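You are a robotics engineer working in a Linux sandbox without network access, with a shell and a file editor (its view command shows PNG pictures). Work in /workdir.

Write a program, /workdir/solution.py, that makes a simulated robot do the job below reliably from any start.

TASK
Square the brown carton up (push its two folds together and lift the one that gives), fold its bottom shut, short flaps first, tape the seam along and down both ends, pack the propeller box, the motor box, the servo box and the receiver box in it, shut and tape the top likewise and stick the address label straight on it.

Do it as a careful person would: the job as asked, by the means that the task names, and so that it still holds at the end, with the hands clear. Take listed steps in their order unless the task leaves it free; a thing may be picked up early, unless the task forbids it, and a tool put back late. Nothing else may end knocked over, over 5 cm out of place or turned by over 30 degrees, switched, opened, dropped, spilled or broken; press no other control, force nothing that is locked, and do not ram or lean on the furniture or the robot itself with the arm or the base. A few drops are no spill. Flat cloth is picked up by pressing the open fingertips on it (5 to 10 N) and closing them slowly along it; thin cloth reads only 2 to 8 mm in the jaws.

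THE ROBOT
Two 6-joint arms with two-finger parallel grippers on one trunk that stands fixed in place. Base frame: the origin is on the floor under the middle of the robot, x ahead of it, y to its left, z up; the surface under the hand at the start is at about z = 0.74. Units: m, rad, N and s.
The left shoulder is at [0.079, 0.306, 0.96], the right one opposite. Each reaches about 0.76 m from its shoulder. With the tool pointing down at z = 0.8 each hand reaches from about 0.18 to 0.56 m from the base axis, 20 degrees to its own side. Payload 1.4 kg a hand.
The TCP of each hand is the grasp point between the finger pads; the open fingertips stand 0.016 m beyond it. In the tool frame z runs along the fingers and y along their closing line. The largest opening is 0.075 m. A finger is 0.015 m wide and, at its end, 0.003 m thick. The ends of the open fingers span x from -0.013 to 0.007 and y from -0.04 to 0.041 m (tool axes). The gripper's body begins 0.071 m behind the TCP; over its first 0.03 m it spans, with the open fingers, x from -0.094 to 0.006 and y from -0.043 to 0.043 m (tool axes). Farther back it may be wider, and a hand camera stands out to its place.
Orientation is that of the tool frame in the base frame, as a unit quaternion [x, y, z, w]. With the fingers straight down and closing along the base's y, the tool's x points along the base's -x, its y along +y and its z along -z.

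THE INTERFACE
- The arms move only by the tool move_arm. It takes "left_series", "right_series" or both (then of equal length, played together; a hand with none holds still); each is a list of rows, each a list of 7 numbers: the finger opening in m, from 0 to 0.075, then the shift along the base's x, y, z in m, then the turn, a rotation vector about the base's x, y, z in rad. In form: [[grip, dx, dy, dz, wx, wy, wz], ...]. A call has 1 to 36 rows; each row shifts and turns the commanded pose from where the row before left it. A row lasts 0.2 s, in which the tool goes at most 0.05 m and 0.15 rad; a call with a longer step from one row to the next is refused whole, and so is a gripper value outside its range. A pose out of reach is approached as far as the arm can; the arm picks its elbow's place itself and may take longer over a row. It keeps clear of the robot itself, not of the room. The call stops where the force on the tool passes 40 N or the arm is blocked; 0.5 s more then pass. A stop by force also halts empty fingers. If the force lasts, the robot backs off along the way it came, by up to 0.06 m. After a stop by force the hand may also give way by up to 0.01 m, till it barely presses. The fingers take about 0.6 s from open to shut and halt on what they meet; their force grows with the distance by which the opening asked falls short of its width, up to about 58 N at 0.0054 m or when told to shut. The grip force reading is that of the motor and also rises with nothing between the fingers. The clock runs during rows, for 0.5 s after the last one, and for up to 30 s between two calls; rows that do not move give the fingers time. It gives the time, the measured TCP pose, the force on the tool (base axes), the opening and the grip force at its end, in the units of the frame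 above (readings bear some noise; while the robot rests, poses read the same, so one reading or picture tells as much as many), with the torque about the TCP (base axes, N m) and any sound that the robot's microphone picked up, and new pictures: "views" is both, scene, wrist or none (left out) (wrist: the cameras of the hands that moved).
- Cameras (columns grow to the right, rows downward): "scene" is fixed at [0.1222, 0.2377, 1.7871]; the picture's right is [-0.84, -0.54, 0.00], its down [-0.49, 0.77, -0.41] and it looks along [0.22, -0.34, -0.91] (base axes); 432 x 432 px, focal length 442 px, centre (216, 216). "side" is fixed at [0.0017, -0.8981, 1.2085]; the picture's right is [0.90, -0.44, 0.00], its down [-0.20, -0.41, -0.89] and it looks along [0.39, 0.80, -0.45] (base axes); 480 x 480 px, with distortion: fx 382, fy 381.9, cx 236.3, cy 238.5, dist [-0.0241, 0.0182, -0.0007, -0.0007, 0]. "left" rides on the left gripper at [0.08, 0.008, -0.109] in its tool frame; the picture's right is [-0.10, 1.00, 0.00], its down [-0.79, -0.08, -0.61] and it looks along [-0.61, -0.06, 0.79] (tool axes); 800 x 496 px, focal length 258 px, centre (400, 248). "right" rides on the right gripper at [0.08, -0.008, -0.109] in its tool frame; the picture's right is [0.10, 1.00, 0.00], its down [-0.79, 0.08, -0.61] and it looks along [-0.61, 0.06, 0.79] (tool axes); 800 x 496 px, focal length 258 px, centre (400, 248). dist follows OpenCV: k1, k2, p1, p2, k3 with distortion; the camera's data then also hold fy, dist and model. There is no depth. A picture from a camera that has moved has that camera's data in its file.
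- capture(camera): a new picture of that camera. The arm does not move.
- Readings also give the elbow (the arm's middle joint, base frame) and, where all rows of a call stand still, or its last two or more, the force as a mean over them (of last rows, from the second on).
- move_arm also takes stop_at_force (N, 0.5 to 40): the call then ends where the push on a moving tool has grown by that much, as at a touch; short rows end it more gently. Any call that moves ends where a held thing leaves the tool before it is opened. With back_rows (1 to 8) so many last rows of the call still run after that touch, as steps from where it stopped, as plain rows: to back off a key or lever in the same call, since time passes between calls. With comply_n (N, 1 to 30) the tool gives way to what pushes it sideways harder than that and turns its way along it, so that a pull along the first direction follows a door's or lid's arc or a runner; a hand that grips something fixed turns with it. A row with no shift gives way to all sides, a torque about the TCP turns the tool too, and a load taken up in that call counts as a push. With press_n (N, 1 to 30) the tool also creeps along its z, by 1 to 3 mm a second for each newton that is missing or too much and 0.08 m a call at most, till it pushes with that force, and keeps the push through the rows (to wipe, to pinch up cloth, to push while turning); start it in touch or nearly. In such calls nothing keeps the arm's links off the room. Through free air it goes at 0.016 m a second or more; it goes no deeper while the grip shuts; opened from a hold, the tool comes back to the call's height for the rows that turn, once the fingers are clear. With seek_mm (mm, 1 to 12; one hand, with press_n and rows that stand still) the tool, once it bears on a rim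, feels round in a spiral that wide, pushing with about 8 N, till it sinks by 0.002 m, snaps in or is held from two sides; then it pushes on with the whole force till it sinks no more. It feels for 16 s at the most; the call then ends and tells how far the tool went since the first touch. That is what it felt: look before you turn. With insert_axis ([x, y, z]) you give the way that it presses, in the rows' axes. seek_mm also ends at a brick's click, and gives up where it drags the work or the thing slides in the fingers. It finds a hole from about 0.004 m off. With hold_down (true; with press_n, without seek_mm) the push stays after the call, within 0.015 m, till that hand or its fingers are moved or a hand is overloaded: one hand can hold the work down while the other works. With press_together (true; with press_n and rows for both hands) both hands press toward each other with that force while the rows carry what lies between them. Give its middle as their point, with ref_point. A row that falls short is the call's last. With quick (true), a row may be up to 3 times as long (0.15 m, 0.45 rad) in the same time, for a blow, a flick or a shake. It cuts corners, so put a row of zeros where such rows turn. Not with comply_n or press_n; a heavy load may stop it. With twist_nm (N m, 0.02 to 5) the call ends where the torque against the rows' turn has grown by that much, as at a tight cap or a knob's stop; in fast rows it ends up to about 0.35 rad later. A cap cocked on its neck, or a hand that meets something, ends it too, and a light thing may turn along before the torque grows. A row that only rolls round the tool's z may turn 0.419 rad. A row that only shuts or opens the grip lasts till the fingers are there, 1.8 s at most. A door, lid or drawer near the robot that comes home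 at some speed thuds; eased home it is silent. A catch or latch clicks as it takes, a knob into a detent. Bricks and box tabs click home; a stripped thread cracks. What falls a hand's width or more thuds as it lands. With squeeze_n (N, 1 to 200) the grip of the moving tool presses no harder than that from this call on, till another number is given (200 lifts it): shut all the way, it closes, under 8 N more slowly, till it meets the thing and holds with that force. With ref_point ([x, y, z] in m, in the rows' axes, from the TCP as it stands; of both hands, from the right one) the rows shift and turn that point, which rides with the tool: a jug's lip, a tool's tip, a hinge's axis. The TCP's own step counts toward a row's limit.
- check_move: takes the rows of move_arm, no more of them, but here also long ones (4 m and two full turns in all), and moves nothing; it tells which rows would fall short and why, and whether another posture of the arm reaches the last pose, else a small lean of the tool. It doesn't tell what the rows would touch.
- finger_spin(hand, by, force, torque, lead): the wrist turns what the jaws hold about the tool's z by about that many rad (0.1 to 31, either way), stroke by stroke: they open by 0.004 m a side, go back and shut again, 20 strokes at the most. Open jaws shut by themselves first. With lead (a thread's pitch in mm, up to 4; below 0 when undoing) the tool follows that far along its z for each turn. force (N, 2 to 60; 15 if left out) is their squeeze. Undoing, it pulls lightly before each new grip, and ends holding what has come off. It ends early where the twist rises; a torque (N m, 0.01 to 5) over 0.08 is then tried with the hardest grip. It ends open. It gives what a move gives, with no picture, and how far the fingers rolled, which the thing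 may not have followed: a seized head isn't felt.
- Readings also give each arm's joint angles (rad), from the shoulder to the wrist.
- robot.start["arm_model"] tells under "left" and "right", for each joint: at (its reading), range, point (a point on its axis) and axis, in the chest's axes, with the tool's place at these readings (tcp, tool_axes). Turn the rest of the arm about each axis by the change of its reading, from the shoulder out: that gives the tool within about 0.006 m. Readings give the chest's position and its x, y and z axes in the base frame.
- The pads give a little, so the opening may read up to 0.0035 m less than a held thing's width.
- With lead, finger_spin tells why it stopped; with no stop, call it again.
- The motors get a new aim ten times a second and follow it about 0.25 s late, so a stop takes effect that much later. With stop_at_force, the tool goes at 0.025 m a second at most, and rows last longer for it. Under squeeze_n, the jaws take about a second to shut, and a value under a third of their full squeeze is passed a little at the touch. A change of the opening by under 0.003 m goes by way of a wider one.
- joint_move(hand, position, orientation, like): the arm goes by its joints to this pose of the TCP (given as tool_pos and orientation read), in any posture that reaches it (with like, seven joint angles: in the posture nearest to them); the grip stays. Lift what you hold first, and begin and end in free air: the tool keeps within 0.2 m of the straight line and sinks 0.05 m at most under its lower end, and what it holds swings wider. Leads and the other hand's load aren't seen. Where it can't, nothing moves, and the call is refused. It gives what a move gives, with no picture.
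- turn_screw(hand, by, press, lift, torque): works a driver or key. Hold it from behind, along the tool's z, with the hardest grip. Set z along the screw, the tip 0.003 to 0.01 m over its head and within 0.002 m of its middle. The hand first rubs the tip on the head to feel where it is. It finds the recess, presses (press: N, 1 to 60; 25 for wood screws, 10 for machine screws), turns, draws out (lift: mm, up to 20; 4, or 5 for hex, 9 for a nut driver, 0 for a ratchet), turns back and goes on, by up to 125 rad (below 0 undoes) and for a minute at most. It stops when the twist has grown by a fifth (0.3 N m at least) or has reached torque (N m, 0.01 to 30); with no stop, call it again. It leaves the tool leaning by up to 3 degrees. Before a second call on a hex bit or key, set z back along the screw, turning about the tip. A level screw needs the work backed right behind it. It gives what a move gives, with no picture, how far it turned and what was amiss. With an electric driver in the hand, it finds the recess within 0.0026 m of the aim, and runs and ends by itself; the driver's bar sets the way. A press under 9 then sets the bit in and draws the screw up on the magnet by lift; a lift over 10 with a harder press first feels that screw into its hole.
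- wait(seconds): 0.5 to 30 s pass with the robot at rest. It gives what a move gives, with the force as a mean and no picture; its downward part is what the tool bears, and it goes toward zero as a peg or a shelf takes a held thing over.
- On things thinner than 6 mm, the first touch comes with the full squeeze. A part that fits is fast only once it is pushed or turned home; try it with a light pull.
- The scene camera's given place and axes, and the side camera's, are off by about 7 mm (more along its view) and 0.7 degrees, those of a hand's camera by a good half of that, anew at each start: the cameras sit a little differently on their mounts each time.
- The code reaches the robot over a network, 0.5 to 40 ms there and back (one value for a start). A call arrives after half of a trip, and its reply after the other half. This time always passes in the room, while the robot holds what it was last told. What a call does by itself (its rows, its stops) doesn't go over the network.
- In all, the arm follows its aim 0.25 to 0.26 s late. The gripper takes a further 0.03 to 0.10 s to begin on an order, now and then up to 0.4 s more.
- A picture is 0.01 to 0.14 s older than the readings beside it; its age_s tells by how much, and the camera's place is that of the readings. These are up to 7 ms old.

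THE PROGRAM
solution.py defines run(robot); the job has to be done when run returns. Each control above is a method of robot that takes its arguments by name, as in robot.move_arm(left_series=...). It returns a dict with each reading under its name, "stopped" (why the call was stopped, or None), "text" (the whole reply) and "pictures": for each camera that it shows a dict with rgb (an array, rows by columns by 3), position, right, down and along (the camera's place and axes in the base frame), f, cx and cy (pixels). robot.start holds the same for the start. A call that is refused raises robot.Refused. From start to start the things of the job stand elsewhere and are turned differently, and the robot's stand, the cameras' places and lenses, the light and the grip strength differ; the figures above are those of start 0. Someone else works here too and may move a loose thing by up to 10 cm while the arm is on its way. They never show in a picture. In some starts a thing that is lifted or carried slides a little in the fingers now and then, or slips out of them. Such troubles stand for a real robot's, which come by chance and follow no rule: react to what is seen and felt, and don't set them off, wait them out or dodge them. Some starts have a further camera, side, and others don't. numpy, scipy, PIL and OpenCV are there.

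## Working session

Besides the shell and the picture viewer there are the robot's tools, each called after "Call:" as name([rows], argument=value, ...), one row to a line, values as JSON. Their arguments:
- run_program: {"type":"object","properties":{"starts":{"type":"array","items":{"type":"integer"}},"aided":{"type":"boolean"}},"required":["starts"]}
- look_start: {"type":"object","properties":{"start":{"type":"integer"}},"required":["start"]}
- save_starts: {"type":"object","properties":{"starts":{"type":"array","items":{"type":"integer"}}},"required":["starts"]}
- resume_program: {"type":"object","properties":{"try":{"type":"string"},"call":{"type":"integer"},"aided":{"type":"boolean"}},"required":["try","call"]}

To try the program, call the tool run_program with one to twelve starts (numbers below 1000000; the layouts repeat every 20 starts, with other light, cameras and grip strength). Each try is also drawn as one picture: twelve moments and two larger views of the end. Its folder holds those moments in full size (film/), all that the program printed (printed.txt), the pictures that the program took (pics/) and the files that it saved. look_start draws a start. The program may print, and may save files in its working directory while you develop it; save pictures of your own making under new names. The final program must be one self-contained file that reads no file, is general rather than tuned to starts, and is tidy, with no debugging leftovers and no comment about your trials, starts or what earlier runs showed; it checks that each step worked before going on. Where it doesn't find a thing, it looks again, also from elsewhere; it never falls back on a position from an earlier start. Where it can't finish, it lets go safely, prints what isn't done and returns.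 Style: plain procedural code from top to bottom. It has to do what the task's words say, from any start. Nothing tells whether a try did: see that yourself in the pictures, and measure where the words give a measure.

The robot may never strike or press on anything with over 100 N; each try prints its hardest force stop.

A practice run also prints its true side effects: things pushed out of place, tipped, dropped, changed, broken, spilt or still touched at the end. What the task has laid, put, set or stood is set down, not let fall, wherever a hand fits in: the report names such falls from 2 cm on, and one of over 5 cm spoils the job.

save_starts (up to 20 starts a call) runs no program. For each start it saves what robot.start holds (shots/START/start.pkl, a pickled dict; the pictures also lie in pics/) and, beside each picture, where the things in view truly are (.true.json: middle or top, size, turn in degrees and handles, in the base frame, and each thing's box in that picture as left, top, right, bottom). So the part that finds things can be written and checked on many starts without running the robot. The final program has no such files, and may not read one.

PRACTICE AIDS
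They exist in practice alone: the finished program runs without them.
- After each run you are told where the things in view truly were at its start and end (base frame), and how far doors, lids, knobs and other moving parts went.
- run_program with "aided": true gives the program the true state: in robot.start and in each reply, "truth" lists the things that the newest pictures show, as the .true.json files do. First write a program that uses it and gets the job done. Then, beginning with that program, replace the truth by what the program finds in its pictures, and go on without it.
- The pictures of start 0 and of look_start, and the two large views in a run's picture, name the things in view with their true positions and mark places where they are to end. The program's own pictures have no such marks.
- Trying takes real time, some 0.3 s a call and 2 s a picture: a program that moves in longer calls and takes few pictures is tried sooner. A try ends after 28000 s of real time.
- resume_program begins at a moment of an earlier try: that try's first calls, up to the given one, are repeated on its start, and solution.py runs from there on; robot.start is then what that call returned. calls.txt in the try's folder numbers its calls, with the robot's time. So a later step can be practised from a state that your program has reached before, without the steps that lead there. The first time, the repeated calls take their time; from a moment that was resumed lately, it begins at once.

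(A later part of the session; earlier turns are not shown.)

Call:
run_program(starts=[11,16,12,1,26,14,9,3], aided=true)

```text
start 11: the program ran to its end; ended at 215 s after 142 calls; force stops 0; side effects: none; picture: runs/069_start11/film.png
truly, at the start (base frame, m): brown carton middle [0.333, -0.047, 0.742], turned -107.0 degrees; propeller box middle [0.477, -0.165, 0.757], turned -105.0 degrees; brown carton inside top [0.29, -0.034, 0.828], turned -107.0 degrees; motor box middle [0.233, 0.183, 0.76], turned -108.0 degrees; servo box middle [0.314, 0.253, 0.758], turned 67.0 degrees; receiver box middle [0.345, 0.146, 0.753], turned 84.0 degrees; address label middle [0.514, 0.22, 0.815], turned -121.0 degrees; brown carton left wall middle [0.343, -0.014, 0.749], turned to 2.0 degrees (shut 90.0, open 0.0); brown carton back wall middle [0.283, -0.209, 0.752], turned to 178.0 degrees (shut 90.0, open 0.0); brown carton front bottom flap middle [0.243, -0.019, 0.742], turned to 0.0 degrees (shut 90.0, open 0.0); brown carton front top flap middle [0.422, -0.075, 0.742], turned to 0.0 degrees (shut 90.0, open 0.0); brown carton left bottom flap middle [0.257, 0.013, 0.749], turned to 0.0 degrees (shut 90.0, open 0.0); brown carton left top flap middle [0.429, -0.04, 0.749], turned to 0.0 degrees (shut 90.0, open 0.0); brown carton back bottom flap middle [0.193, -0.182, 0.752], turned to 0.0 degrees (shut 90.0, open 0.0); brown carton back top flap middle [0.372, -0.237, 0.752], turned to 0.0 degrees (shut 90.0, open 0.0); label feeder middle [0.537, 0.206, 0.777], turned -121.0 degrees
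truly, at the end (base frame, m): brown carton middle [0.333, -0.047, 0.742], turned -107.0 degrees; propeller box middle [0.477, -0.165, 0.757], turned -105.0 degrees; brown carton inside top [0.29, -0.034, 0.828], turned -107.0 degrees; motor box middle [0.233, 0.183, 0.76], turned -108.0 degrees; servo box middle [0.314, 0.253, 0.758], turned 67.0 degrees; receiver box middle [0.345, 0.146, 0.753], turned 84.0 degrees; address label middle [0.514, 0.22, 0.815], turned -121.0 degrees; brown carton right top flap middle [0.358, -0.27, 0.745], turned to -0.0 degrees (shut 90.0, open 0.0); brown carton right wall middle [0.272, -0.243, 0.745], turned to 2.0 degrees (shut 90.0, open 0.0); red tape gun middle [0.527, -0.496, 0.769], turned -19.0 degrees; brown carton back top flap middle [0.372, -0.237, 0.752], turned to 0.0 degrees (shut 90.0, open 0.0); brown carton back wall middle [0.283, -0.209, 0.752], turned to 178.0 degrees (shut 90.0, open 0.0); brown carton right bottom flap middle [0.186, -0.216, 0.745], turned to -0.0 degrees (shut 90.0, open 0.0); washing basket middle [0.344, -0.802, 0.775], turned 167.0 degrees; brown carton back bottom flap middle [0.193, -0.182, 0.752], turned to 0.0 degrees (shut 90.0, open 0.0); label feeder middle [0.537, 0.206, 0.777], turned -121.0 degrees
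truly, parts that move: brown carton left wall turns from 90 (shut) to 0 (open) degrees: 2 at the start, 2 to 2 on the way, 2 at the end; brown carton back wall turns from 90 (shut) to 0 (open) degrees: 178 at the start, 178 to 178 on the way, 178 at the end; brown carton front bottom flap turns from 90 (shut) to 0 (open) degrees: 0 at the start, 0 to 0 on the way, 0 at the end; brown carton front top flap turns from 90 (shut) to 0 (open) degrees: 0 at the start, 0 to 0 on the way, 0 at the end; brown carton left bottom flap turns from 90 (shut) to 0 (open) degrees: 0 at the start, 0 to 0 on the way, 0 at the end; brown carton left top flap turns from 90 (shut) to 0 (open) degrees: 0 at the start, 0 to 0 on the way, 0 at the end; brown carton back bottom flap turns from 90 (shut) to 0 (open) degrees: 0 at the start, 0 to 0 on the way, 0 at the end; brown carton back top flap turns from 90 (shut) to 0 (open) degrees: 0 at the start, 0 to 0 on the way, 0 at the end
call 74 trouble: there is no place to put the propeller box @ plan_move<move<make_room
call 89 trouble: there is no place to put the propeller box @ plan_move<move<make_room
call 104 trouble: there is no place to put the propeller box @ plan_move<move<make_room
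call 119 trouble: there is no place to put the propeller box @ plan_move<move<make_room
call 134 trouble: there is no place to put the propeller box @ plan_move<move<make_room
NOT DONE 1 square the carton up
end: call 142 t 214.8 wall 300 mid 0.308 -0.128 0.007 yaw -107 tilt 0

start 16: the program ran to its end; ended at 1380 s after 779 calls; force stops 1, the hardest at 43 N; side effects: none; picture: runs/069_start16/film.png
truly, at the start (base frame, m): brown carton middle [0.261, -0.147, 0.742], turned -93.0 degrees; propeller box middle [0.445, -0.3, 0.757], turned -107.0 degrees; brown carton inside top [0.216, -0.145, 0.828], turned -93.0 degrees; motor box middle [0.278, 0.066, 0.76], turned -82.0 degrees; servo box middle [0.362, 0.098, 0.758], turned -107.0 degrees; receiver box middle [0.272, 0.171, 0.753], turned -18.0 degrees; address label middle [0.519, 0.094, 0.815], turned -107.0 degrees; brown carton front top flap middle [0.355, -0.151, 0.742], turned to 0.0 degrees (shut 90.0, open 0.0); brown carton back top flap middle [0.347, -0.321, 0.752], turned to 0.0 degrees (shut 90.0, open 0.0); brown carton left top flap middle [0.352, -0.116, 0.749], turned to 0.0 degrees (shut 90.0, open 0.0); brown carton back wall middle [0.253, -0.316, 0.752], turned to 178.0 degrees (shut 90.0, open 0.0); brown carton left wall middle [0.262, -0.112, 0.749], turned to 2.0 degrees (shut 90.0, open 0.0); brown carton right top flap middle [0.342, -0.355, 0.745], turned to -0.0 degrees (shut 90.0, open 0.0); brown carton right wall middle [0.252, -0.352, 0.745], turned to 2.0 degrees (shut 90.0, open 0.0); brown carton front bottom flap middle [0.167, -0.142, 0.742], turned to 0.0 degrees (shut 90.0, open 0.0); brown carton back bottom flap middle [0.159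, -0.312, 0.752], turned to 0.0 degrees (shut 90.0, open 0.0)
truly, at the end (base frame, m): brown carton middle [0.494, -0.065, 0.792], turned -50.0 degrees; servo box middle [0.41, -0.141, 0.803], turned -49.0 degrees; address label middle [0.519, 0.094, 0.815], turned -107.0 degrees; red tape gun middle [0.482, -0.626, 0.769], turned 19.0 degrees; brown carton back top flap middle [0.367, -0.178, 0.886], turned to 5.3 degrees (shut 90.0, open 0.0); brown carton back wall middle [0.364, -0.18, 0.792], turned to 92.0 degrees (shut 90.0, open 0.0); brown carton right top flap middle [0.478, -0.185, 0.842], turned to 86.1 degrees (shut 90.0, open 0.0); brown carton right wall middle [0.506, -0.217, 0.792], turned to 88.0 degrees (shut 90.0, open 0.0); brown carton back bottom flap middle [0.397, -0.153, 0.742], turned to 90.0 degrees (shut 90.0, open 0.0); brown carton right bottom flap middle [0.478, -0.185, 0.745], turned to 89.7 degrees (shut 90.0, open 0.0); carton leaflet middle [0.647, -0.303, 0.873], turned -103.0 degrees
truly, parts that move: brown carton front top flap turns from 90 (shut) to 0 (open) degrees: 0 at the start, -4.5 to 90.3 on the way, 52.7 at the end; brown carton back top flap turns from 90 (shut) to 0 (open) degrees: 0 at the start, -5.7 to 13.3 on the way, 5.3 at the end; brown carton left top flap turns from 90 (shut) to 0 (open) degrees: 0 at the start, 0 to 106.5 on the way, 88.8 at the end; brown carton back wall turns from 90 (shut) to 0 (open) degrees: 178 at the start, 45 to 178.3 on the way, 92 at the end; brown carton left wall turns from 90 (shut) to 0 (open) degrees: 2 at the start, 1.7 to 135 on the way, 88 at the end; brown carton right top flap turns from 90 (shut) to 0 (open) degrees: -0 at the start, -0 to 131.5 on the way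, 86.1 at the end; brown carton right wall turns from 90 (shut) to 0 (open) degrees: 2 at the start, 1.7 to 135 on the way, 88 at the end; brown carton front bottom flap turns from 90 (shut) to 0 (open) degrees: 0 at the start, -0.2 to 90.4 on the way, 90 at the end
call 41 trouble: the pictures of the flat carton do not agree @ survey<look_round
call 187 trouble: stopped in row 3 (left hand): the force on the tool passed its limit at 43 N (the readings @ push_folds<open_up<square_up
call 378 trouble: an arm fell short @ roll<tape_off<tape_seam
call 467 trouble: an arm fell short @ travel<hover<clamp_and_carry
call 734 trouble: the long flaps do not lie over the short ones @ long_flaps
call 753 trouble: the right hand finds no free way @ travel<hover<clamp_and_carry
call 771 trouble: the right hand finds no free way @ travel<hover<clamp_and_carry
NOT DONE 9 fold the top's long flaps
end: call 779 t 1379.4 wall 1266 mid 0.429 -0.122 0.052 yaw -50 tilt 90 BB=90 BT=5 FT=53 LT=89 LW=88 RB=90 RT=86

start 12: the program ran to its end; ended at 609 s after 359 calls; force stops 0; side effects: none; picture: runs/069_start12/film.png
truly, at the start (base frame, m): brown carton middle [0.476, -0.1, 0.742], turned -102.0 degrees; propeller box middle [0.627, -0.215, 0.757], turned -105.0 degrees; brown carton inside top [0.432, -0.091, 0.828], turned -102.0 degrees; motor box middle [0.357, 0.08, 0.76], turned 92.0 degrees; servo box middle [0.416, 0.255, 0.758], turned -114.0 degrees; receiver box middle [0.467, 0.091, 0.753], turned -169.0 degrees; address label middle [0.618, 0.109, 0.815], turned -80.0 degrees; brown carton back bottom flap middle [0.35, -0.248, 0.752], turned to 0.0 degrees (shut 90.0, open 0.0); brown carton front bottom flap middle [0.384, -0.082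, 0.742], turned to 0.0 degrees (shut 90.0, open 0.0); brown carton left bottom flap middle [0.395, -0.048, 0.749], turned to 0.0 degrees (shut 90.0, open 0.0); brown carton right bottom flap middle [0.347, -0.283, 0.745], turned to -0.0 degrees (shut 90.0, open 0.0); brown carton back wall middle [0.442, -0.267, 0.752], turned to 178.0 degrees (shut 90.0, open 0.0); brown carton left wall middle [0.483, -0.066, 0.749], turned to 2.0 degrees (shut 90.0, open 0.0); brown carton right wall middle [0.435, -0.301, 0.745], turned to 2.0 degrees (shut 90.0, open 0.0); brown carton back top flap middle [0.534, -0.286, 0.752], turned to 0.0 degrees (shut 90.0, open 0.0); brown carton front top flap middle [0.568, -0.119, 0.742], turned to 0.0 degrees (shut 90.0, open 0.0)
truly, at the end (base frame, m): brown carton middle [0.34, -0.207, 0.876], turned -55.0 degrees; propeller box middle [0.221, -0.356, 0.757], turned -88.0 degrees; brown carton inside top [0.411, -0.157, 0.921], turned -55.0 degrees; motor box middle [0.357, 0.08, 0.76], turned 92.0 degrees; servo box middle [0.416, 0.255, 0.758], turned -114.0 degrees; receiver box middle [0.467, 0.091, 0.753], turned -169.0 degrees; address label middle [0.618, 0.109, 0.815], turned -80.0 degrees; brown carton front bottom flap middle [0.368, -0.187, 0.953], turned to 53.0 degrees (shut 90.0, open 0.0); brown carton right wall middle [0.482, -0.26, 0.876], turned to 87.9 degrees (shut 90.0, open 0.0); brown carton right bottom flap middle [0.459, -0.224, 0.924], turned to 89.6 degrees (shut 90.0, open 0.0); brown carton front top flap middle [0.34, -0.207, 0.783], turned to 0.2 degrees (shut 90.0, open 0.0); brown carton right top flap middle [0.482, -0.26, 0.787], turned to -0.0 degrees (shut 90.0, open 0.0); folded t-shirt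 middle [0.113, -0.827, 0.769], turned 169.0 degrees; brown carton back bottom flap middle [0.457, -0.132, 0.953], turned to 53.4 degrees (shut 90.0, open 0.0); folded t-shirt middle [0.122, -0.832, 0.749], turned 166.0 degrees; brown carton left bottom flap middle [0.367, -0.096, 0.921], turned to 92.7 degrees (shut 90.0, open 0.0)
truly, parts that move: brown carton back bottom flap turns from 90 (shut) to 0 (open) degrees: 0 at the start, -1.4 to 90.3 on the way, 53.4 at the end; brown carton front bottom flap turns from 90 (shut) to 0 (open) degrees: 0 at the start, -1.5 to 89.7 on the way, 53 at the end; brown carton left bottom flap turns from 90 (shut) to 0 (open) degrees: 0 at the start, -21.1 to 152.7 on the way, 92.7 at the end; brown carton right bottom flap turns from 90 (shut) to 0 (open) degrees: -0 at the start, -1.7 to 147.7 on the way, 89.6 at the end; brown carton back wall turns from 90 (shut) to 0 (open) degrees: 178 at the start, 45 to 178 on the way, 92.1 at the end; brown carton left wall turns from 90 (shut) to 0 (open) degrees: 2 at the start, 2 to 135 on the way, 87.9 at the end; brown carton right wall turns from 90 (shut) to 0 (open) degrees: 2 at the start, 2 to 135 on the way, 87.9 at the end; brown carton back top flap turns from 90 (shut) to 0 (open) degrees: 0 at the start, 0 to 2.8 on the way, 1.4 at the end
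call 114 trouble: the fold does not give @ open_up<square_up
call 273 trouble: stopped in row 1 (right hand): the held thing left the tool; the commanded pose is now the @ travel<tape_on<tape_seam
call 312 trouble: the gun is not found @ find<where<make_room
call 351 trouble: the gun is not found @ find<where<make_room
NOT DONE 5 tape the bottom
end: call 359 t 609.1 wall 620 yaw -55 tilt 90 BB=53 FB=53 LB=93 RB=90

start 1: the program ran to its end; ended at 358 s after 248 calls; force stops 5, the hardest at 48 N; side effects: none; picture: runs/069_start1/film.png
truly, at the start (base frame, m): brown carton middle [0.351, 0.012, 0.742], turned -103.0 degrees; propeller box middle [0.527, -0.115, 0.757], turned -105.0 degrees; brown carton inside top [0.307, 0.021, 0.828], turned -103.0 degrees; motor box middle [0.291, 0.357, 0.76], turned -96.0 degrees; servo box middle [0.386, 0.182, 0.758], turned -29.0 degrees; receiver box middle [0.397, 0.271, 0.753], turned -80.0 degrees; address label middle [0.531, 0.243, 0.815], turned -103.0 degrees; red tape gun middle [0.29, -0.411, 0.769], turned -3.0 degrees; brown carton right wall middle [0.306, -0.189, 0.745], turned to 2.0 degrees (shut 90.0, open 0.0); brown carton right top flap middle [0.394, -0.208, 0.745], turned to -0.0 degrees (shut 90.0, open 0.0); brown carton back wall middle [0.314, -0.154, 0.752], turned to 178.0 degrees (shut 90.0, open 0.0); brown carton right bottom flap middle [0.218, -0.169, 0.745], turned to -0.0 degrees (shut 90.0, open 0.0); brown carton back top flap middle [0.405, -0.175, 0.752], turned to 0.0 degrees (shut 90.0, open 0.0); brown carton back bottom flap middle [0.222, -0.134, 0.752], turned to 0.0 degrees (shut 90.0, open 0.0); washing basket middle [0.394, -0.752, 0.775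], turned 167.0 degrees
truly, at the end (base frame, m): brown carton middle [0.35, -0.03, 0.742], turned -96.0 degrees; propeller box middle [0.519, -0.422, 0.757], turned 120.0 degrees; brown carton inside top [0.305, -0.026, 0.829], turned -96.0 degrees; motor box middle [0.291, 0.357, 0.76], turned -96.0 degrees; servo box middle [0.301, 0.194, 0.758], turned -1.0 degrees; receiver box middle [0.397, 0.271, 0.753], turned -80.0 degrees; address label middle [0.531, 0.243, 0.815], turned -103.0 degrees; red tape gun middle [0.289, -0.422, 0.769], turned -5.0 degrees; washing basket middle [0.394, -0.752, 0.775], turned 167.0 degrees; brown carton right wall middle [0.328, -0.234, 0.745], turned to 2.0 degrees (shut 90.0, open 0.0); brown carton right bottom flap middle [0.239, -0.225, 0.745], turned to -0.2 degrees (shut 90.0, open 0.0); brown carton right top flap middle [0.418, -0.244, 0.745], turned to 0.0 degrees (shut 90.0, open 0.0); brown carton back wall middle [0.332, -0.199, 0.752], turned to 178.0 degrees (shut 90.0, open 0.0); folded t-shirt middle [0.013, -0.727, 0.769], turned 169.0 degrees; brown carton back bottom flap middle [0.239, -0.189, 0.751], turned to 0.5 degrees (shut 90.0, open 0.0); folded t-shirt middle [0.022, -0.732, 0.749], turned 166.0 degrees
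truly, parts that move: brown carton right wall turns from 90 (shut) to 0 (open) degrees: 2 at the start, 2 to 2 on the way, 2 at the end; brown carton right top flap turns from 90 (shut) to 0 (open) degrees: -0 at the start, -0 to -0 on the way, 0 at the end; brown carton back wall turns from 90 (shut) to 0 (open) degrees: 178 at the start, 177.6 to 178 on the way, 178 at the end; brown carton right bottom flap turns from 90 (shut) to 0 (open) degrees: -0 at the start, -0.2 to -0 on the way, -0.2 at the end; brown carton back top flap turns from 90 (shut) to 0 (open) degrees: 0 at the start, 0 to 0.1 on the way, 0.1 at the end; brown carton back bottom flap turns from 90 (shut) to 0 (open) degrees: 0 at the start, 0 to 0.5 on the way, 0.5 at the end; brown carton left bottom flap turns from 90 (shut) to 0 (open) degrees: 0 at the start, 0 to 0.1 on the way, 0.1 at the end; brown carton left wall turns from 90 (shut) to 0 (open) degrees: 2 at the start, 2 to 2.4 on the way, 2 at the end
call 66 trouble: stopped in row 1 (right hand): the force on the tool passed its limit at 44 N (the reading @ settle<take<move
call 154 trouble: stopped in row 4 (right hand): the force on the tool passed its limit at 42 N (the reading @ lower<meet_folds<open_up
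call 179 trouble: stopped in row 1 (right hand): the force on the tool passed its limit at 44 N (the reading @ settle<take<move
call 217 trouble: stopped in row 12 (left hand): the force on the tool passed its limit at 48 N (the reading @ push_folds<open_up<square_up
call 240 trouble: stopped in row 1 (right hand): the force on the tool passed its limit at 48 N (the reading @ settle<take<move
NOT DONE 1 square the carton up
end: call 248 t 358.3 wall 401 mid 0.341 -0.115 0.007 yaw -96 tilt 0

start 26: the program ran to its end; ended at 1316 s after 712 calls; force stops 0; side effects: none; picture: runs/069_start26/film.png
truly, at the start (base frame, m): brown carton middle [0.466, -0.095, 0.742], turned -99.0 degrees; propeller box middle [0.627, -0.215, 0.757], turned -105.0 degrees; brown carton inside top [0.422, -0.088, 0.828], turned -99.0 degrees; motor box middle [0.452, 0.133, 0.76], turned 12.0 degrees; servo box middle [0.387, 0.27, 0.758], turned -98.0 degrees; receiver box middle [0.49, 0.239, 0.753], turned 149.0 degrees; address label middle [0.643, 0.128, 0.815], turned -92.0 degrees; brown carton front bottom flap middle [0.373, -0.08, 0.742], turned to 0.0 degrees (shut 90.0, open 0.0); brown carton left bottom flap middle [0.382, -0.046, 0.749], turned to 0.0 degrees (shut 90.0, open 0.0); brown carton back bottom flap middle [0.346, -0.248, 0.752], turned to 0.0 degrees (shut 90.0, open 0.0); brown carton left wall middle [0.471, -0.06, 0.749], turned to 2.0 degrees (shut 90.0, open 0.0); brown carton right bottom flap middle [0.344, -0.283, 0.745], turned to -0.0 degrees (shut 90.0, open 0.0); brown carton back wall middle [0.439, -0.262, 0.752], turned to 178.0 degrees (shut 90.0, open 0.0); brown carton right wall middle [0.433, -0.297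, 0.745], turned to 2.0 degrees (shut 90.0, open 0.0); brown carton left top flap middle [0.56, -0.074, 0.749], turned to 0.0 degrees (shut 90.0, open 0.0); brown carton front top flap middle [0.558, -0.11, 0.742], turned to 0.0 degrees (shut 90.0, open 0.0)
truly, at the end (base frame, m): brown carton middle [0.477, -0.117, 0.792], turned -63.0 degrees; address label middle [0.434, -0.137, 0.845], turned -153.0 degrees; red tape gun middle [0.357, -0.566, 0.769], turned 9.0 degrees; brown carton right top flap middle [0.435, -0.229, 0.839], turned to 90.0 degrees (shut 90.0, open 0.0); brown carton right wall middle [0.455, -0.267, 0.792], turned to 87.7 degrees (shut 90.0, open 0.0); brown carton back wall middle [0.325, -0.2, 0.792], turned to 92.3 degrees (shut 90.0, open 0.0); brown carton back top flap middle [0.363, -0.181, 0.843], turned to 90.0 degrees (shut 90.0, open 0.0); folded t-shirt middle [0.113, -0.827, 0.769], turned 169.0 degrees; brown carton back bottom flap middle [0.363, -0.181, 0.742], turned to 90.0 degrees (shut 90.0, open 0.0); folded t-shirt middle [0.122, -0.832, 0.749], turned 166.0 degrees; brown carton front top flap middle [0.438, -0.136, 0.843], turned to 90.2 degrees (shut 90.0, open 0.0); brown carton left top flap middle [0.367, -0.087, 0.839], turned to 90.0 degrees (shut 90.0, open 0.0)
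truly, parts that move: brown carton front bottom flap turns from 90 (shut) to 0 (open) degrees: 0 at the start, 0 to 90.3 on the way, 90 at the end; brown carton left bottom flap turns from 90 (shut) to 0 (open) degrees: 0 at the start, -21.2 to 151.1 on the way, 89.7 at the end; brown carton back bottom flap turns from 90 (shut) to 0 (open) degrees: 0 at the start, 0 to 90.3 on the way, 90 at the end; brown carton left wall turns from 90 (shut) to 0 (open) degrees: 2 at the start, 2 to 135 on the way, 87.7 at the end; brown carton right bottom flap turns from 90 (shut) to 0 (open) degrees: -0 at the start, -1.8 to 148.7 on the way, 89.7 at the end; brown carton back wall turns from 90 (shut) to 0 (open) degrees: 178 at the start, 45 to 178 on the way, 92.3 at the end; brown carton right wall turns from 90 (shut) to 0 (open) degrees: 2 at the start, 2 to 135 on the way, 87.7 at the end; brown carton left top flap turns from 90 (shut) to 0 (open) degrees: 0 at the start, 0 to 95.7 on the way, 90 at the end
end: call 712 t 1315.2 wall 1261 mid 0.401 -0.159 0.052 yaw -63 tilt 90 BB=90 BT=90 FT=90 LT=90 LW=88 RT=90

start 14: the program ran to its end; ended at 1368 s after 783 calls; force stops 1, the hardest at 55 N; side effects: none; picture: runs/069_start14/film.png
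truly, at the start (base frame, m): brown carton middle [0.37, -0.203, 0.742], turned -95.0 degrees; propeller box middle [0.527, -0.315, 0.757], turned -105.0 degrees; brown carton inside top [0.326, -0.199, 0.828], turned -95.0 degrees; motor box middle [0.33, -0.006, 0.76], turned -89.0 degrees; servo box middle [0.29, 0.128, 0.758], turned 58.0 degrees; receiver box middle [0.44, 0.072, 0.753], turned -52.0 degrees; address label middle [0.594, -0.021, 0.815], turned -99.0 degrees; brown carton front bottom flap middle [0.277, -0.195, 0.742], turned to 0.0 degrees (shut 90.0, open 0.0); brown carton left bottom flap middle [0.284, -0.16, 0.749], turned to 0.0 degrees (shut 90.0, open 0.0); brown carton left wall middle [0.374, -0.168, 0.749], turned to 2.0 degrees (shut 90.0, open 0.0); brown carton back wall middle [0.355, -0.373, 0.752], turned to 178.0 degrees (shut 90.0, open 0.0); brown carton back bottom flap middle [0.261, -0.364, 0.752], turned to 0.0 degrees (shut 90.0, open 0.0); brown carton left top flap middle [0.463, -0.177, 0.749], turned to 0.0 degrees (shut 90.0, open 0.0); brown carton front top flap middle [0.464, -0.212, 0.742], turned to 0.0 degrees (shut 90.0, open 0.0); brown carton right bottom flap middle [0.262, -0.399, 0.745], turned to -0.0 degrees (shut 90.0, open 0.0); brown carton right wall middle [0.351, -0.408, 0.745], turned to 2.0 degrees (shut 90.0, open 0.0)
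truly, at the end (base frame, m): brown carton middle [0.473, -0.135, 0.792], turned -63.0 degrees; address label middle [0.43, -0.153, 0.845], turned -154.0 degrees; brown carton right top flap middle [0.431, -0.248, 0.839], turned to 89.9 degrees (shut 90.0, open 0.0); red tape gun middle [0.476, -0.652, 0.769], turned 19.0 degrees; brown carton right wall middle [0.452, -0.285, 0.792], turned to 87.7 degrees (shut 90.0, open 0.0); brown carton back wall middle [0.321, -0.219, 0.792], turned to 92.3 degrees (shut 90.0, open 0.0); brown carton back top flap middle [0.36, -0.2, 0.843], turned to 89.9 degrees (shut 90.0, open 0.0); brown carton front top flap middle [0.434, -0.154, 0.843], turned to 90.2 degrees (shut 90.0, open 0.0); brown carton left top flap middle [0.362, -0.106, 0.839], turned to 89.9 degrees (shut 90.0, open 0.0)
truly, parts that move: brown carton front bottom flap turns from 90 (shut) to 0 (open) degrees: 0 at the start, -1.5 to 90.4 on the way, 90 at the end; brown carton left bottom flap turns from 90 (shut) to 0 (open) degrees: 0 at the start, -21.8 to 152.4 on the way, 89.7 at the end; brown carton left wall turns from 90 (shut) to 0 (open) degrees: 2 at the start, 2 to 135 on the way, 87.7 at the end; brown carton back wall turns from 90 (shut) to 0 (open) degrees: 178 at the start, 45 to 178 on the way, 92.3 at the end; brown carton back bottom flap turns from 90 (shut) to 0 (open) degrees: 0 at the start, -0.5 to 90.3 on the way, 90 at the end; brown carton left top flap turns from 90 (shut) to 0 (open) degrees: 0 at the start, 0 to 96.1 on the way, 89.9 at the end; brown carton front top flap turns from 90 (shut) to 0 (open) degrees: 0 at the start, -2.1 to 90.3 on the way, 90.2 at the end; brown carton right bottom flap turns from 90 (shut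) to 0 (open) degrees: -0 at the start, -1.6 to 150.5 on the way, 89.7 at the end
call 139 trouble: stopped in row 3 (right hand): the force on the tool passed its limit at 55 N (the reading @ push_folds<open_up<square_up
call 367 trouble: the right hand cannot reach that far @ carry<clamp_and_carry<turn_over
call 402 trouble: an arm fell short @ travel<see_carton<clamp_and_carry
end: call 783 t 1366.7 wall 1280 mid 0.397 -0.177 0.052 yaw -63 tilt 90 BT=90 FT=90 LT=90 LW=88 RT=90

start 9: the program ran to its end; ended at 466 s after 262 calls; force stops 1, the hardest at 40 N; side effects: none; picture: runs/069_start9/film.png
truly, at the start (base frame, m): brown carton middle [0.351, -0.138, 0.742], turned -103.0 degrees; propeller box middle [0.527, -0.265, 0.757], turned -105.0 degrees; brown carton inside top [0.307, -0.129, 0.828], turned -103.0 degrees; motor box middle [0.307, 0.159, 0.76], turned -92.0 degrees; servo box middle [0.42, 0.175, 0.758], turned 164.0 degrees; receiver box middle [0.417, 0.083, 0.753], turned -35.0 degrees; address label middle [0.531, 0.093, 0.815], turned -103.0 degrees; brown carton back wall middle [0.314, -0.304, 0.752], turned to 178.0 degrees (shut 90.0, open 0.0); brown carton back bottom flap middle [0.222, -0.284, 0.752], turned to 0.0 degrees (shut 90.0, open 0.0); brown carton back top flap middle [0.405, -0.325, 0.752], turned to 0.0 degrees (shut 90.0, open 0.0); brown carton right wall middle [0.306, -0.339, 0.745], turned to 2.0 degrees (shut 90.0, open 0.0); brown carton left wall middle [0.359, -0.104, 0.749], turned to 2.0 degrees (shut 90.0, open 0.0); brown carton front bottom flap middle [0.259, -0.118, 0.742], turned to 0.0 degrees (shut 90.0, open 0.0); brown carton front top flap middle [0.443,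 -0.159, 0.742], turned to 0.0 degrees (shut 90.0, open 0.0); brown carton right bottom flap middle [0.218, -0.319, 0.745], turned to -0.0 degrees (shut 90.0, open 0.0); brown carton right top flap middle [0.394, -0.358, 0.745], turned to -0.0 degrees (shut 90.0, open 0.0)
truly, at the end (base frame, m): propeller box middle [0.527, -0.265, 0.757], turned -105.0 degrees; brown carton inside top [0.33, -0.129, 0.833], turned -108.0 degrees; motor box middle [0.307, 0.159, 0.76], turned -92.0 degrees; servo box middle [0.42, 0.175, 0.758], turned 164.0 degrees; receiver box middle [0.417, 0.083, 0.753], turned -35.0 degrees; address label middle [0.531, 0.093, 0.815], turned -103.0 degrees; red tape gun middle [0.326, -0.48, 0.771], turned 5.0 degrees; brown carton right wall middle [0.311, -0.335, 0.742], turned to 2.0 degrees (shut 90.0, open 0.0); brown carton back wall middle [0.322, -0.301, 0.75], turned to 178.0 degrees (shut 90.0, open 0.0); brown carton right bottom flap middle [0.226, -0.307, 0.742], turned to 0.1 degrees (shut 90.0, open 0.0); brown carton back top flap middle [0.411, -0.33, 0.75], turned to 0.4 degrees (shut 90.0, open 0.0); brown carton back bottom flap middle [0.232, -0.273, 0.75], turned to 0.3 degrees (shut 90.0, open 0.0)
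truly, parts that move: brown carton back wall turns from 90 (shut) to 0 (open) degrees: 178 at the start, 178 to 178 on the way, 178 at the end; brown carton back bottom flap turns from 90 (shut) to 0 (open) degrees: 0 at the start, 0 to 0.3 on the way, 0.3 at the end; brown carton back top flap turns from 90 (shut) to 0 (open) degrees: 0 at the start, 0 to 0.4 on the way, 0.4 at the end; brown carton right wall turns from 90 (shut) to 0 (open) degrees: 2 at the start, 2 to 2 on the way, 2 at the end; brown carton left wall turns from 90 (shut) to 0 (open) degrees: 2 at the start, 2 to 2 on the way, 2 at the end; brown carton front bottom flap turns from 90 (shut) to 0 (open) degrees: 0 at the start, 0 to 0.2 on the way, 0.2 at the end; brown carton front top flap turns from 90 (shut) to 0 (open) degrees: 0 at the start, -0.1 to 0 on the way, -0.1 at the end; brown carton right bottom flap turns from 90 (shut) to 0 (open) degrees: -0 at the start, -0 to 0.1 on the way, 0.1 at the end
call 66 trouble: stopped in row 1 (right hand): the force on the tool passed its limit at 40 N (the reading @ settle<release<put
call 112 trouble: the propeller box is never where it was @ move<make_room<square_up
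call 154 trouble: the propeller box is never where it was @ move<make_room<square_up
call 203 trouble: the propeller box is never where it was @ move<make_room<square_up
call 247 trouble: the propeller box is never where it was @ move<make_room<square_up
NOT DONE 1 square the carton up
end: call 262 t 465.5 wall 497 mid 0.348 -0.220 0.008 yaw -108 tilt 2

start 3: the program ran to its end; ended at 358 s after 242 calls; force stops 3, the hardest at 47 N; side effects: none; picture: runs/069_start3/film.png
truly, at the start (base frame, m): brown carton middle [0.467, -0.09, 0.742], turned -109.0 degrees; propeller box middle [0.627, -0.215, 0.757], turned -105.0 degrees; brown carton inside top [0.424, -0.076, 0.828], turned -109.0 degrees; motor box middle [0.373, 0.153, 0.76], turned 88.0 degrees; servo box middle [0.468, 0.234, 0.758], turned -178.0 degrees; receiver box middle [0.479, 0.101, 0.753], turned 39.0 degrees; address label middle [0.668, 0.096, 0.815], turned -81.0 degrees; brown carton back bottom flap middle [0.323, -0.221, 0.752], turned to 0.0 degrees (shut 90.0, open 0.0); brown carton front bottom flap middle [0.378, -0.06, 0.742], turned to 0.0 degrees (shut 90.0, open 0.0); brown carton left bottom flap middle [0.393, -0.028, 0.749], turned to 0.0 degrees (shut 90.0, open 0.0); brown carton right bottom flap middle [0.315, -0.255, 0.745], turned to -0.0 degrees (shut 90.0, open 0.0); brown carton back wall middle [0.412, -0.251, 0.752], turned to 178.0 degrees (shut 90.0, open 0.0); brown carton left wall middle [0.478, -0.057, 0.749], turned to 2.0 degrees (shut 90.0, open 0.0); brown carton right wall middle [0.4, -0.285, 0.745], turned to 2.0 degrees (shut 90.0, open 0.0); brown carton back top flap middle [0.5, -0.282, 0.752], turned to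 0.0 degrees (shut 90.0, open 0.0); brown carton front top flap middle [0.555, -0.121, 0.742], turned to 0.0 degrees (shut 90.0, open 0.0)
truly, at the end (base frame, m): propeller box middle [0.262, -0.41, 0.757], turned 90.0 degrees; brown carton inside top [0.413, -0.095, 0.838], turned -107.0 degrees; motor box middle [0.373, 0.153, 0.76], turned 88.0 degrees; servo box middle [0.468, 0.234, 0.758], turned -178.0 degrees; receiver box middle [0.479, 0.101, 0.753], turned 39.0 degrees; address label middle [0.668, 0.096, 0.815], turned -81.0 degrees; red tape gun middle [0.399, -0.581, 0.769], turned -11.0 degrees; brown carton right bottom flap middle [0.307, -0.282, 0.769], turned to 1.7 degrees (shut 90.0, open 0.0); brown carton right wall middle [0.393, -0.309, 0.766], turned to 2.0 degrees (shut 90.0, open 0.0); brown carton back bottom flap middle [0.314, -0.247, 0.774], turned to -1.4 degrees (shut 90.0, open 0.0); brown carton back wall middle [0.403, -0.274, 0.77], turned to 178.0 degrees (shut 90.0, open 0.0); brown carton right top flap middle [0.479, -0.334, 0.764], turned to 0.3 degrees (shut 90.0, open 0.0); brown carton back top flap middle [0.493, -0.302, 0.768], turned to -0.3 degrees (shut 90.0, open 0.0); folded t-shirt middle [0.113, -0.827, 0.769], turned 169.0 degrees; folded t-shirt middle [0.122, -0.832, 0.749], turned 166.0 degrees
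truly, parts that move: brown carton back bottom flap turns from 90 (shut) to 0 (open) degrees: 0 at the start, -1.4 to 0 on the way, -1.4 at the end; brown carton front bottom flap turns from 90 (shut) to 0 (open) degrees: 0 at the start, 0 to 0.4 on the way, 0.1 at the end; brown carton left bottom flap turns from 90 (shut) to 0 (open) degrees: 0 at the start, 0 to 0.3 on the way, 0.3 at the end; brown carton right bottom flap turns from 90 (shut) to 0 (open) degrees: -0 at the start, -0 to 1.7 on the way, 1.7 at the end; brown carton back wall turns from 90 (shut) to 0 (open) degrees: 178 at the start, 177.7 to 178 on the way, 178 at the end; brown carton left wall turns from 90 (shut) to 0 (open) degrees: 2 at the start, 2 to 2.3 on the way, 2 at the end; brown carton right wall turns from 90 (shut) to 0 (open) degrees: 2 at the start, 2 to 2.3 on the way, 2 at the end; brown carton back top flap turns from 90 (shut) to 0 (open) degrees: 0 at the start, -0.3 to 0.1 on the way, -0.3 at the end
call 90 trouble: stopped in row 4 (right hand): the force on the tool passed its limit at 47 N (the reading @ lower<meet_folds<open_up
call 115 trouble: stopped in row 4 (right hand): the force on the tool passed its limit at 47 N (the reading @ lower<meet_folds<open_up
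call 141 trouble: stopped in row 4 (right hand): the force on the tool passed its limit at 47 N (the reading @ lower<meet_folds<open_up
call 199 trouble: the fold does not give @ open_up<square_up
call 228 trouble: the right hand cannot reach that far @ settle<hover<put
NOT DONE 1 square the carton up
end: call 242 t 358.2 wall 398 RB=2
```

```bash
cd /workdir/dev; for r in 1 9 3 11; do echo "--- $r"; ./G 069_start$r | grep "survey \|spot\|move\|pitch\|table\|sunk" | cut -c1-150 | head -${N:-16}; done; ./G 069_start1 56 66;  ./G 069_start9 58 66; ./G 069_start3 82 90
```

```text
--- 1
40  > survey [ 0.332 -0.067 -0.219] [0.239 0.66  1.365 0.573 1.665 0.502 1.373 2.209 1.223 0.887 0.727 1.169 1.015 0.576 0.864 0.642 0.863] 0.0006
44  > spot gun [ 0.294 -0.408 -0.044] 1.07 0.94 [0.001 0.001 0.005] | err [4. 3.] 0 z 0.029 age 0
48  > spot propeller box [ 0.529 -0.11   1.317] 1.14 0.95 [0.001 0.001 0.005] | err [2. 5.] 0 z 0.017 age 0
52  > spot motor box [ 0.291  0.363 -0.104] 0.79 0.94 [0.001 0.001 0.009] | err [-0.  6.] 0 z 0.020 age 0
52  > spot servo box [ 0.389  0.186 -0.536] 1.10 0.95 [0.001 0.001 0.012] | err [3. 4.] -2 z 0.018 age 0
52  > spot receiver box [ 0.398  0.277 -1.389] 1.01 0.93 [0.001 0.001 0.013] | err [1. 6.] 0 z 0.013 age 0
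52  > spot label [ 0.53   0.249 -0.221] 1.09 0.96 [0.001 0.001 0.014] | err [-1.  6.] 0 z 0.075 age 0
53  > move gun right (180, -20, 0) [ 0.44  -0.46  -0.349] (180, -20, 0)
58  > spot gun [ 0.288 -0.409 -0.046] 0.42 0.89 [0.002 0.002 0.006] | err [-2.  2.] 0 z 0.029 age 0
64  > TROUBLE stopped in row 1 (right hand): the force on the tool passed its limit at 44 N (the readings are from after the stop); the commanded pose
79  > move propeller box right (180, 10, 0) [ 0.52  -0.42   2.094] (0, 10, 0)
82  > spot propeller box [ 0.527 -0.107  1.32 ] 0.73 0.99 [0.002 0.002 0.005] | err [0. 8.] 1 z 0.017 age 0
100  > spot propeller box [ 0.521 -0.42   2.09 ] 0.63 0.99 [0.002 0.002 0.005] | err [2. 2.] -0 z 0.017 age 0
101  > move servo box left (180, 0, 0) [ 0.3  0.2 -0. ] (180, 0, 0)
104  > spot servo box [ 0.387  0.187 -0.506] 0.60 0.98 [0.002 0.002 0.007] | err [1. 5.] 0 z 0.018 age 0
116  > spot servo box [ 0.301  0.2   -0.011] 0.69 0.98 [0.002 0.002 0.008] | err [0. 6.] 0 z 0.018 age 0
--- 9
39  > survey [ 0.331 -0.221 -0.221] [0.315 0.969 2.595 1.197 1.116 2.191 2.216 0.842 0.444 0.691 1.44  0.76  0.913 1.058 0.891 6.459 1.02 ] 0.0004
43  > spot gun [ 0.293 -0.562 -0.049] 1.14 0.88 [0.001 0.001 0.005] | err [ 3. -1.] 0 z 0.029 age 0
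47  > spot propeller box [ 0.529 -0.265  1.307] 1.12 0.98 [0.001 0.002 0.008] | err [2. 0.] -0 z 0.017 age 0
51  > spot motor box [ 0.306  0.161 -0.036] 1.23 0.98 [0.001 0.001 0.009] | err [-1.  2.] -0 z 0.020 age 0
51  > spot servo box [ 0.419  0.177 -0.288] 1.15 0.96 [0.001 0.001 0.011] | err [-1.  2.] -0 z 0.018 age 0
51  > spot receiver box [ 0.415  0.085 -0.632] 1.11 0.84 [0.001 0.001 0.018] | err [-2.  2.] -1 z 0.013 age 0
51  > spot label [ 0.53   0.094 -0.224] 0.98 0.95 [0.001 0.001 0.012] | err [-1.  1.] 0 z 0.075 age 0
52  > move gun right (180, 0, 0) [ 0.3  -0.62 -0.  ] (180, 0, 0)
55  > spot gun [ 0.289 -0.563 -0.042] 0.76 0.72 [0.002 0.002 0.005] | err [-1. -2.] 1 z 0.029 age 0
64  > TROUBLE stopped in row 1 (right hand): the force on the tool passed its limit at 40 N (the readings are from after the stop); the commanded pose
78  > move propeller box right (180, 20, 0) [ 0.4  -0.58 -0.  ] (180, 20, 0)
83  > spot propeller box [ 0.528 -0.265  0.966] 0.18 0.13 [0.015 0.013 0.051] | err [1. 0.] -20 z 0.017 age 0
83  > spot propeller box [ 0.509 -0.261  1.837] 0.18 0.11 [0.019 0.007 0.292] | err [-18.   4.] 30 z 0.017 age 0
87  > spot propeller box [ 0.528 -0.264  1.313] 0.89 0.94 [0.001 0.002 0.014] | err [1. 1.] 0 z 0.017 age 0
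87  > move propeller box right (180, 20, 0) [ 0.4  -0.58 -0.  ] (180, 20, 0)
92  > spot propeller box [ 0.529 -0.262  0.795] 0.19 0.07 [0.015 0.014 0.292] | err [2. 3.] -29 z 0.017 age 0
--- 3
39  > survey [ 0.439 -0.172 -0.322] [0.163 1.106 1.546 0.704 1.143 1.438 1.178 0.898 0.852 1.221 0.939 1.276 1.187 1.426 0.743 0.907 0.544] 0.0002
43  > spot gun [ 0.364 -0.517 -0.029] 1.07 0.90 [0.001 0.001 0.005] | err [ 7. -2.] 0 z 0.029 age 0
47  > spot propeller box [ 0.631 -0.216  1.313] 1.14 0.98 [0.001 0.001 0.006] | err [ 4. -1.] 0 z 0.017 age 0
51  > spot motor box [ 0.373  0.151 -0.02 ] 0.90 0.94 [0.002 0.001 0.038] | err [-0. -2.] 1 z 0.020 age 0
51  > spot servo box [0.466 0.234 0.043] 1.00 0.97 [0.002 0.001 0.008] | err [-2. -0.] 0 z 0.018 age 0
51  > spot receiver box [0.478 0.099 0.685] 1.10 0.98 [0.001 0.001 0.011] | err [-1. -2.] 0 z 0.013 age 0
51  > spot label [0.667 0.097 0.166] 1.01 0.95 [0.002 0.001 0.02 ] | err [-1.  1.] 0 z 0.075 age 0
52  > move propeller box right (0, -10, -8) [ 0.26  -0.42   1.571] (180, -10, 0)
57  > spot propeller box [ 0.631 -0.214  1.321] 0.74 0.96 [0.002 0.002 0.006] | err [4. 1.] 1 z 0.017 age 0
75  > spot propeller box [ 0.266 -0.42   1.579] 0.62 0.86 [0.002 0.002 0.006] | err [ 3. -2.] 0 z 0.017 age 0
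76  > pitch [12, 30]
103  > pitch [12, 30]
128  > pitch [12, 30]
154  > move gun right (180, 0, 0) [ 0.48  -0.52   0.524] (180, 0, 0)
158  > spot gun [ 0.362 -0.517 -0.013] 0.69 0.68 [0.002 0.002 0.005] | err [ 5. -2.] 1 z 0.029 age 0
174  > spot gun [ 0.478 -0.523  0.52 ] 0.53 0.72 [0.002 0.002 0.005] | err [ 3. -3.] 1 z 0.029 age 0
--- 11
39  > survey [ 0.309 -0.13  -0.299] [0.497 1.504 1.323 1.914 3.181 2.392 1.559 1.995 0.308 0.557 1.264 1.681 1.354 1.107] 0.0003
43  > spot gun [ 0.328 -0.472  0.077] 0.86 0.88 [0.001 0.001 0.005] | err [ 3. -3.] 0 z 0.029 age 0
47  > spot propeller box [ 0.481 -0.168  1.297] 1.16 0.99 [0.001 0.001 0.007] | err [ 4. -3.] -1 z 0.017 age 0
51  > spot motor box [ 0.236  0.182 -0.343] 1.09 0.98 [0.001 0.001 0.009] | err [ 3. -1.] -2 z 0.020 age 0
51  > spot servo box [0.318 0.252 1.155] 1.00 0.98 [0.001 0.001 0.007] | err [ 4. -1.] -1 z 0.018 age 0
51  > spot receiver box [ 0.349  0.144 -1.681] 1.03 0.90 [0.001 0.001 0.011] | err [ 4. -2.] -0 z 0.013 age 0
51  > spot label [ 0.517  0.217 -0.559] 0.99 0.96 [0.001 0.001 0.009] | err [ 3. -3.] -1 z 0.075 age 0
52  > move gun right (180, 0, 0) [ 0.52  -0.5   -0.349] (180, 0, 0)
57  > spot gun [ 0.322 -0.473  0.071] 0.72 0.70 [0.002 0.002 0.005] | err [-3. -4.] 0 z 0.029 age 0
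71  > spot gun [ 0.526 -0.503 -0.341] 0.57 0.75 [0.002 0.002 0.005] | err [-1. -7.] -1 z 0.029 age 0
72  > TROUBLE there is no place to put the propeller box @ plan_move<move<make_room<square_up<attempt
87  > TROUBLE there is no place to put the propeller box @ plan_move<move<make_room<square_up<attempt
102  > TROUBLE there is no place to put the propeller box @ plan_move<move<make_room<square_up<attempt
117  > TROUBLE there is no place to put the propeller box @ plan_move<move<make_room<square_up<attempt
132  > TROUBLE there is no place to put the propeller box @ plan_move<move<make_room<square_up<attempt
#56 t=115 settle<hover R e=0,3,-1 a=1 F=2,-1,-1 g=75.0 
#57 t=116 settle<hover R e=-0,2,-1 a=1 F=2,0,-1 g=75.0 
  > spot gun [ 0.288 -0.409 -0.046] 0.42 0.89 [0.002 0.002 0.006] | err [-2.  2.] 0 z 0.029 age 0
#59 t=117 take<move R e=0,1,1 a=1 F=-0,0,2 g=75.0 
#60 t=118 settle<take R e=-0,0,1 a=1 F=-0,0,1 g=75.0 
#61 t=119 take<move R e=-6,12,10 a=4 F=3,-2,23 g=75.0 
#62 t=120 settle<take R e=-15,23,15 a=9 F=3,0,34 g=75.0 
#63 t=121 settle<take R e=-21,30,20 a=11 F=-1,2,39 g=75.0 
#64 t=122 settle<take R e=-24,35,27 a=12 F=4,-2,14 g=75.0  STOP row 1 (right hand): passed its limit at 44 N (the readings are from after the stop)
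Trouble: stopped in row 1 (right hand): the force on the tool passed its limit at 44 N (the readings are from after the stop); the commanded pose is now the measured one
  > TROUBLE stopped in row 1 (right hand): the force on the tool passed its limit at 44 N (the readings are from after the stop); the commanded pose is now the measured one @ play<settle<take<move<make_room<squ
  > show trouble mid 0.333 -0.071 0.007 yaw -103 tilt 0 
#58 t=113 take<move R e=1,1,2 a=0 F=1,0,7 g=21.8 
  > shut gun 0.0218
#59 t=114 take<move R e=1,-3,-4 a=1 F=0,-0,-4 g=22.1 
#60 t=115 travel<hover R e=-1,0,-2 a=2 F=-1,2,-4 g=21.7 
#61 t=117 release<put R e=2,-1,10 a=1 F=1,1,26 g=21.7 
#62 t=118 settle<release R e=1,1,14 a=1 F=1,2,32 g=21.7 
#63 t=118 settle<release R e=-1,3,17 a=1 F=-1,4,36 g=21.8 
#64 t=119 settle<release R e=-1,1,26 a=1 F=2,-1,18 g=21.7  STOP row 1 (right hand): passed its limit at 40 N (the readings are from after the stop)
Trouble: stopped in row 1 (right hand): the force on the tool passed its limit at 40 N (the readings are from after the stop); the commanded pose is now the measured one
  > TROUBLE stopped in row 1 (right hand): the force on the tool passed its limit at 40 N (the readings are from after the stop); the commanded pose is now the measured one @ play<settle<release<put<move<make_r
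  > show trouble mid 0.333 -0.221 0.007 yaw -103 tilt 0 
#82 t=157 settle<hover R e=-1,-0,-1 a=1 F=1,-1,-2 g=44.8 
  > bare 0
#84 t=158 lower<meet_folds L e=-1,0,4 a=1 F=0,1,2 g=0.1 R e=-3,2,2 a=1 F=-2,0,1 g=44.8 
#85 t=159 settle<meet_folds L e=0,-1,3 a=1 F=-5,2,1 g=0.1 R e=-2,2,2 a=1 F=-2,1,1 g=44.8 
#86 t=160 settle<meet_folds L e=0,-1,1 a=1 F=2,-1,1 g=0.1 
#87 t=160 settle<meet_folds L e=1,-1,-1 a=1 F=4,-1,-1 g=0.1 
#88 t=162 lower<meet_folds L e=-2,-1,7 a=1 F=1,-0,2 g=0.1 R e=-2,3,13 a=3 F=-1,-2,3 g=45.1  STOP row 4 (right hand): passed its limit at 47 N (the readings are from after the stop)
Trouble: stopped in row 4 (right hand): the force on the tool passed its limit at 47 N (the readings are from after the stop); the commanded pose is now the measured one
  > TROUBLE stopped in row 4 (right hand): the force on the tool passed its limit at 47 N (the readings are from after the stop); the commanded pose is now the measured one @ play<go_both<lower<meet_folds<open_
  > show trouble mid 0.440 -0.170 0.007 yaw -109 tilt 0 LW=2
```

```bash
cd /workdir/dev; python3 mont.py 069_start9 3 520 65 66 83 >/dev/null; cp ../tmp/m.png ../tmp/m1.png; ./G 069_start12 262 300 | cut -c1-170; ls ../runs/069_start12 | grep -E "p2[7-9]"| tr '\n' ' '; python3 mont.py 069_start12 3 520 272 273 359
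```

```text
#262 t=469 <module><_run_code 
== MARK 5 tape the bottom: call 262 t=469 wall 486 cpu 70
  > room gun 0.1779
  > room propeller box 0.0495
  > room motor box 0.0451
  > room servo box 0.2126
  > room receiver box 0.0573
#263 t=475 travel<hover R e=-3,2,-2 a=1 F=-0,1,2 g=74.8 
#264 t=476 settle<hover R e=-3,-0,-3 a=1 F=-1,2,0 g=74.8 
  > spot gun [ 0.288 -0.564 -0.013] 0.64 0.91 [0.002 0.002 0.005] | err [ 2. -2.] -1 z 0.029 age 0
#266 t=477 take<fetch R e=-3,1,-1 a=1 F=0,1,2 g=74.8 
#267 t=478 take<fetch R e=-2,2,-1 a=1 F=0,-1,1 g=74.8 
#268 t=479 take<fetch R e=-1,1,-2 a=1 F=-2,1,0 g=22.0 
  > shut gun 0.022
#269 t=481 take<fetch R e=-4,-2,-7 a=2 F=0,0,-5 g=22.0 
#270 t=489 travel<tape_on R e=1,-4,0 a=2 F=-1,0,1 g=0.1  !['thud']
#271 t=490 travel<tape_on R e=5,-17,9 a=5 F=1,0,-1 g=0.1  STOP row 1 (right hand): the held thing left the tool
Trouble: stopped in row 1 (right hand): the held thing left the tool; the commanded pose is now the measured one
  > TROUBLE stopped in row 1 (right hand): the held thing left the tool; the commanded pose is now the measured one @ play<travel<tape_on<tape_seam<tape<attempt
  > show trouble mid 0.413 -0.160 0.136 yaw -55 tilt 90 BB=53 FB=53 LB=93 RB=90
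#274 t=491 withdraw<back_off L e=-0,0,0 a=0 F=0,-1,0 g=14.8 
#275 t=493 withdraw<back_off L e=4,1,-1 a=1 F=-1,-1,-2 g=14.8 
#276 t=494 withdraw<back_off R e=0,-0,-0 a=0 F=1,1,-2 g=14.7 
#277 t=496 withdraw<back_off R e=2,-2,0 a=1 F=-0,-0,-1 g=14.7 
#278 t=496 travel<park L e=-6,-2,0 a=2 F=2,1,1 g=14.8 
#279 t=499 travel<park R e=7,-2,1 a=2 F=2,-1,1 g=14.7 
#280 t=503 travel<see_carton L e=-3,3,-2 a=2 F=-2,1,-1 g=14.8 
#281 t=507 travel<see_carton R e=-1,0,-0 a=2 F=1,0,1 g=14.7 
#284 t=511 travel<park L e=4,1,1 a=2 F=1,0,1 g=14.8 
#285 t=514 travel<park R e=-2,-2,3 a=2 F=-2,2,-1 g=14.7 
    guess 0.412 -0.157 yaw 34.2 sh -2 up [53 53 85 84] lo [ 1  1  3 -1]  -> 0.413 -0.157 yaw 34.3 sh -2 up [53 53 84 86] lo [ 1  2  3 -1]  0.71
    guess 0.412 -0.157 yaw 34.2 sh -2 up [53 53 85 84] lo [ 1  1  3 -1]  -> 0.413 -0.157 yaw 34.3 sh -2 up [53 53 84 86] lo [ 1  2  3 -1]  0.71
  > carton 0.413 -0.157 yaw 34.3 sh -2 up [53 53 84 86] lo [ 1  2  3 -1]  share 0.71 | TRUE mid 0.413 -0.160 0.136 yaw -55 tilt 90 BB=53 FB=53 LB=93 LW=88 RB=90
#287 t=517 travel<find R e=-5,4,3 a=2 F=-2,3,-0 g=14.7 
#289 t=519 travel<park R e=6,-2,6 a=2 F=1,-1,3 g=14.7 
  > spot gun [ 0.675 -0.527 -1.268] 0.48 0.22 [0.002 0.002 0.018] | err [ 14. -38.] 160 z 0.049 age 0
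#291 t=522 travel<find R e=-5,-2,2 a=2 F=-3,1,-0 g=14.7 
#293 t=524 travel<park R e=4,-1,0 a=2 F=1,-2,0 g=14.7 
  > spot gun [ 0.639 -0.473  2.143] 0.46 0.20 [0.002 0.002 0.009] | err [-22.  16.] -4 z 0.049 age 0
#295 t=528 travel<find R e=-3,-6,5 a=1 F=-5,4,-1 g=14.7 
#297 t=530 travel<park R e=-0,3,-1 a=2 F=2,-2,-0 g=14.7 
  > spot gun [ 0.663 -0.509  2.12 ] 0.33 0.21 [0.003 0.002 0.033] | err [  2. -20.] -6 z 0.049 age 0
#299 t=532 travel<find R e=-7,1,-0 a=2 F=-2,2,-1 g=14.7 
p272_scene.png p273_side.png p282_left.png p283_right.png p286_scene.png p288_right.png p290_scene.png p292_right.png p294_scene.png p296_right.png p298_scene.png (1560, 520)
```

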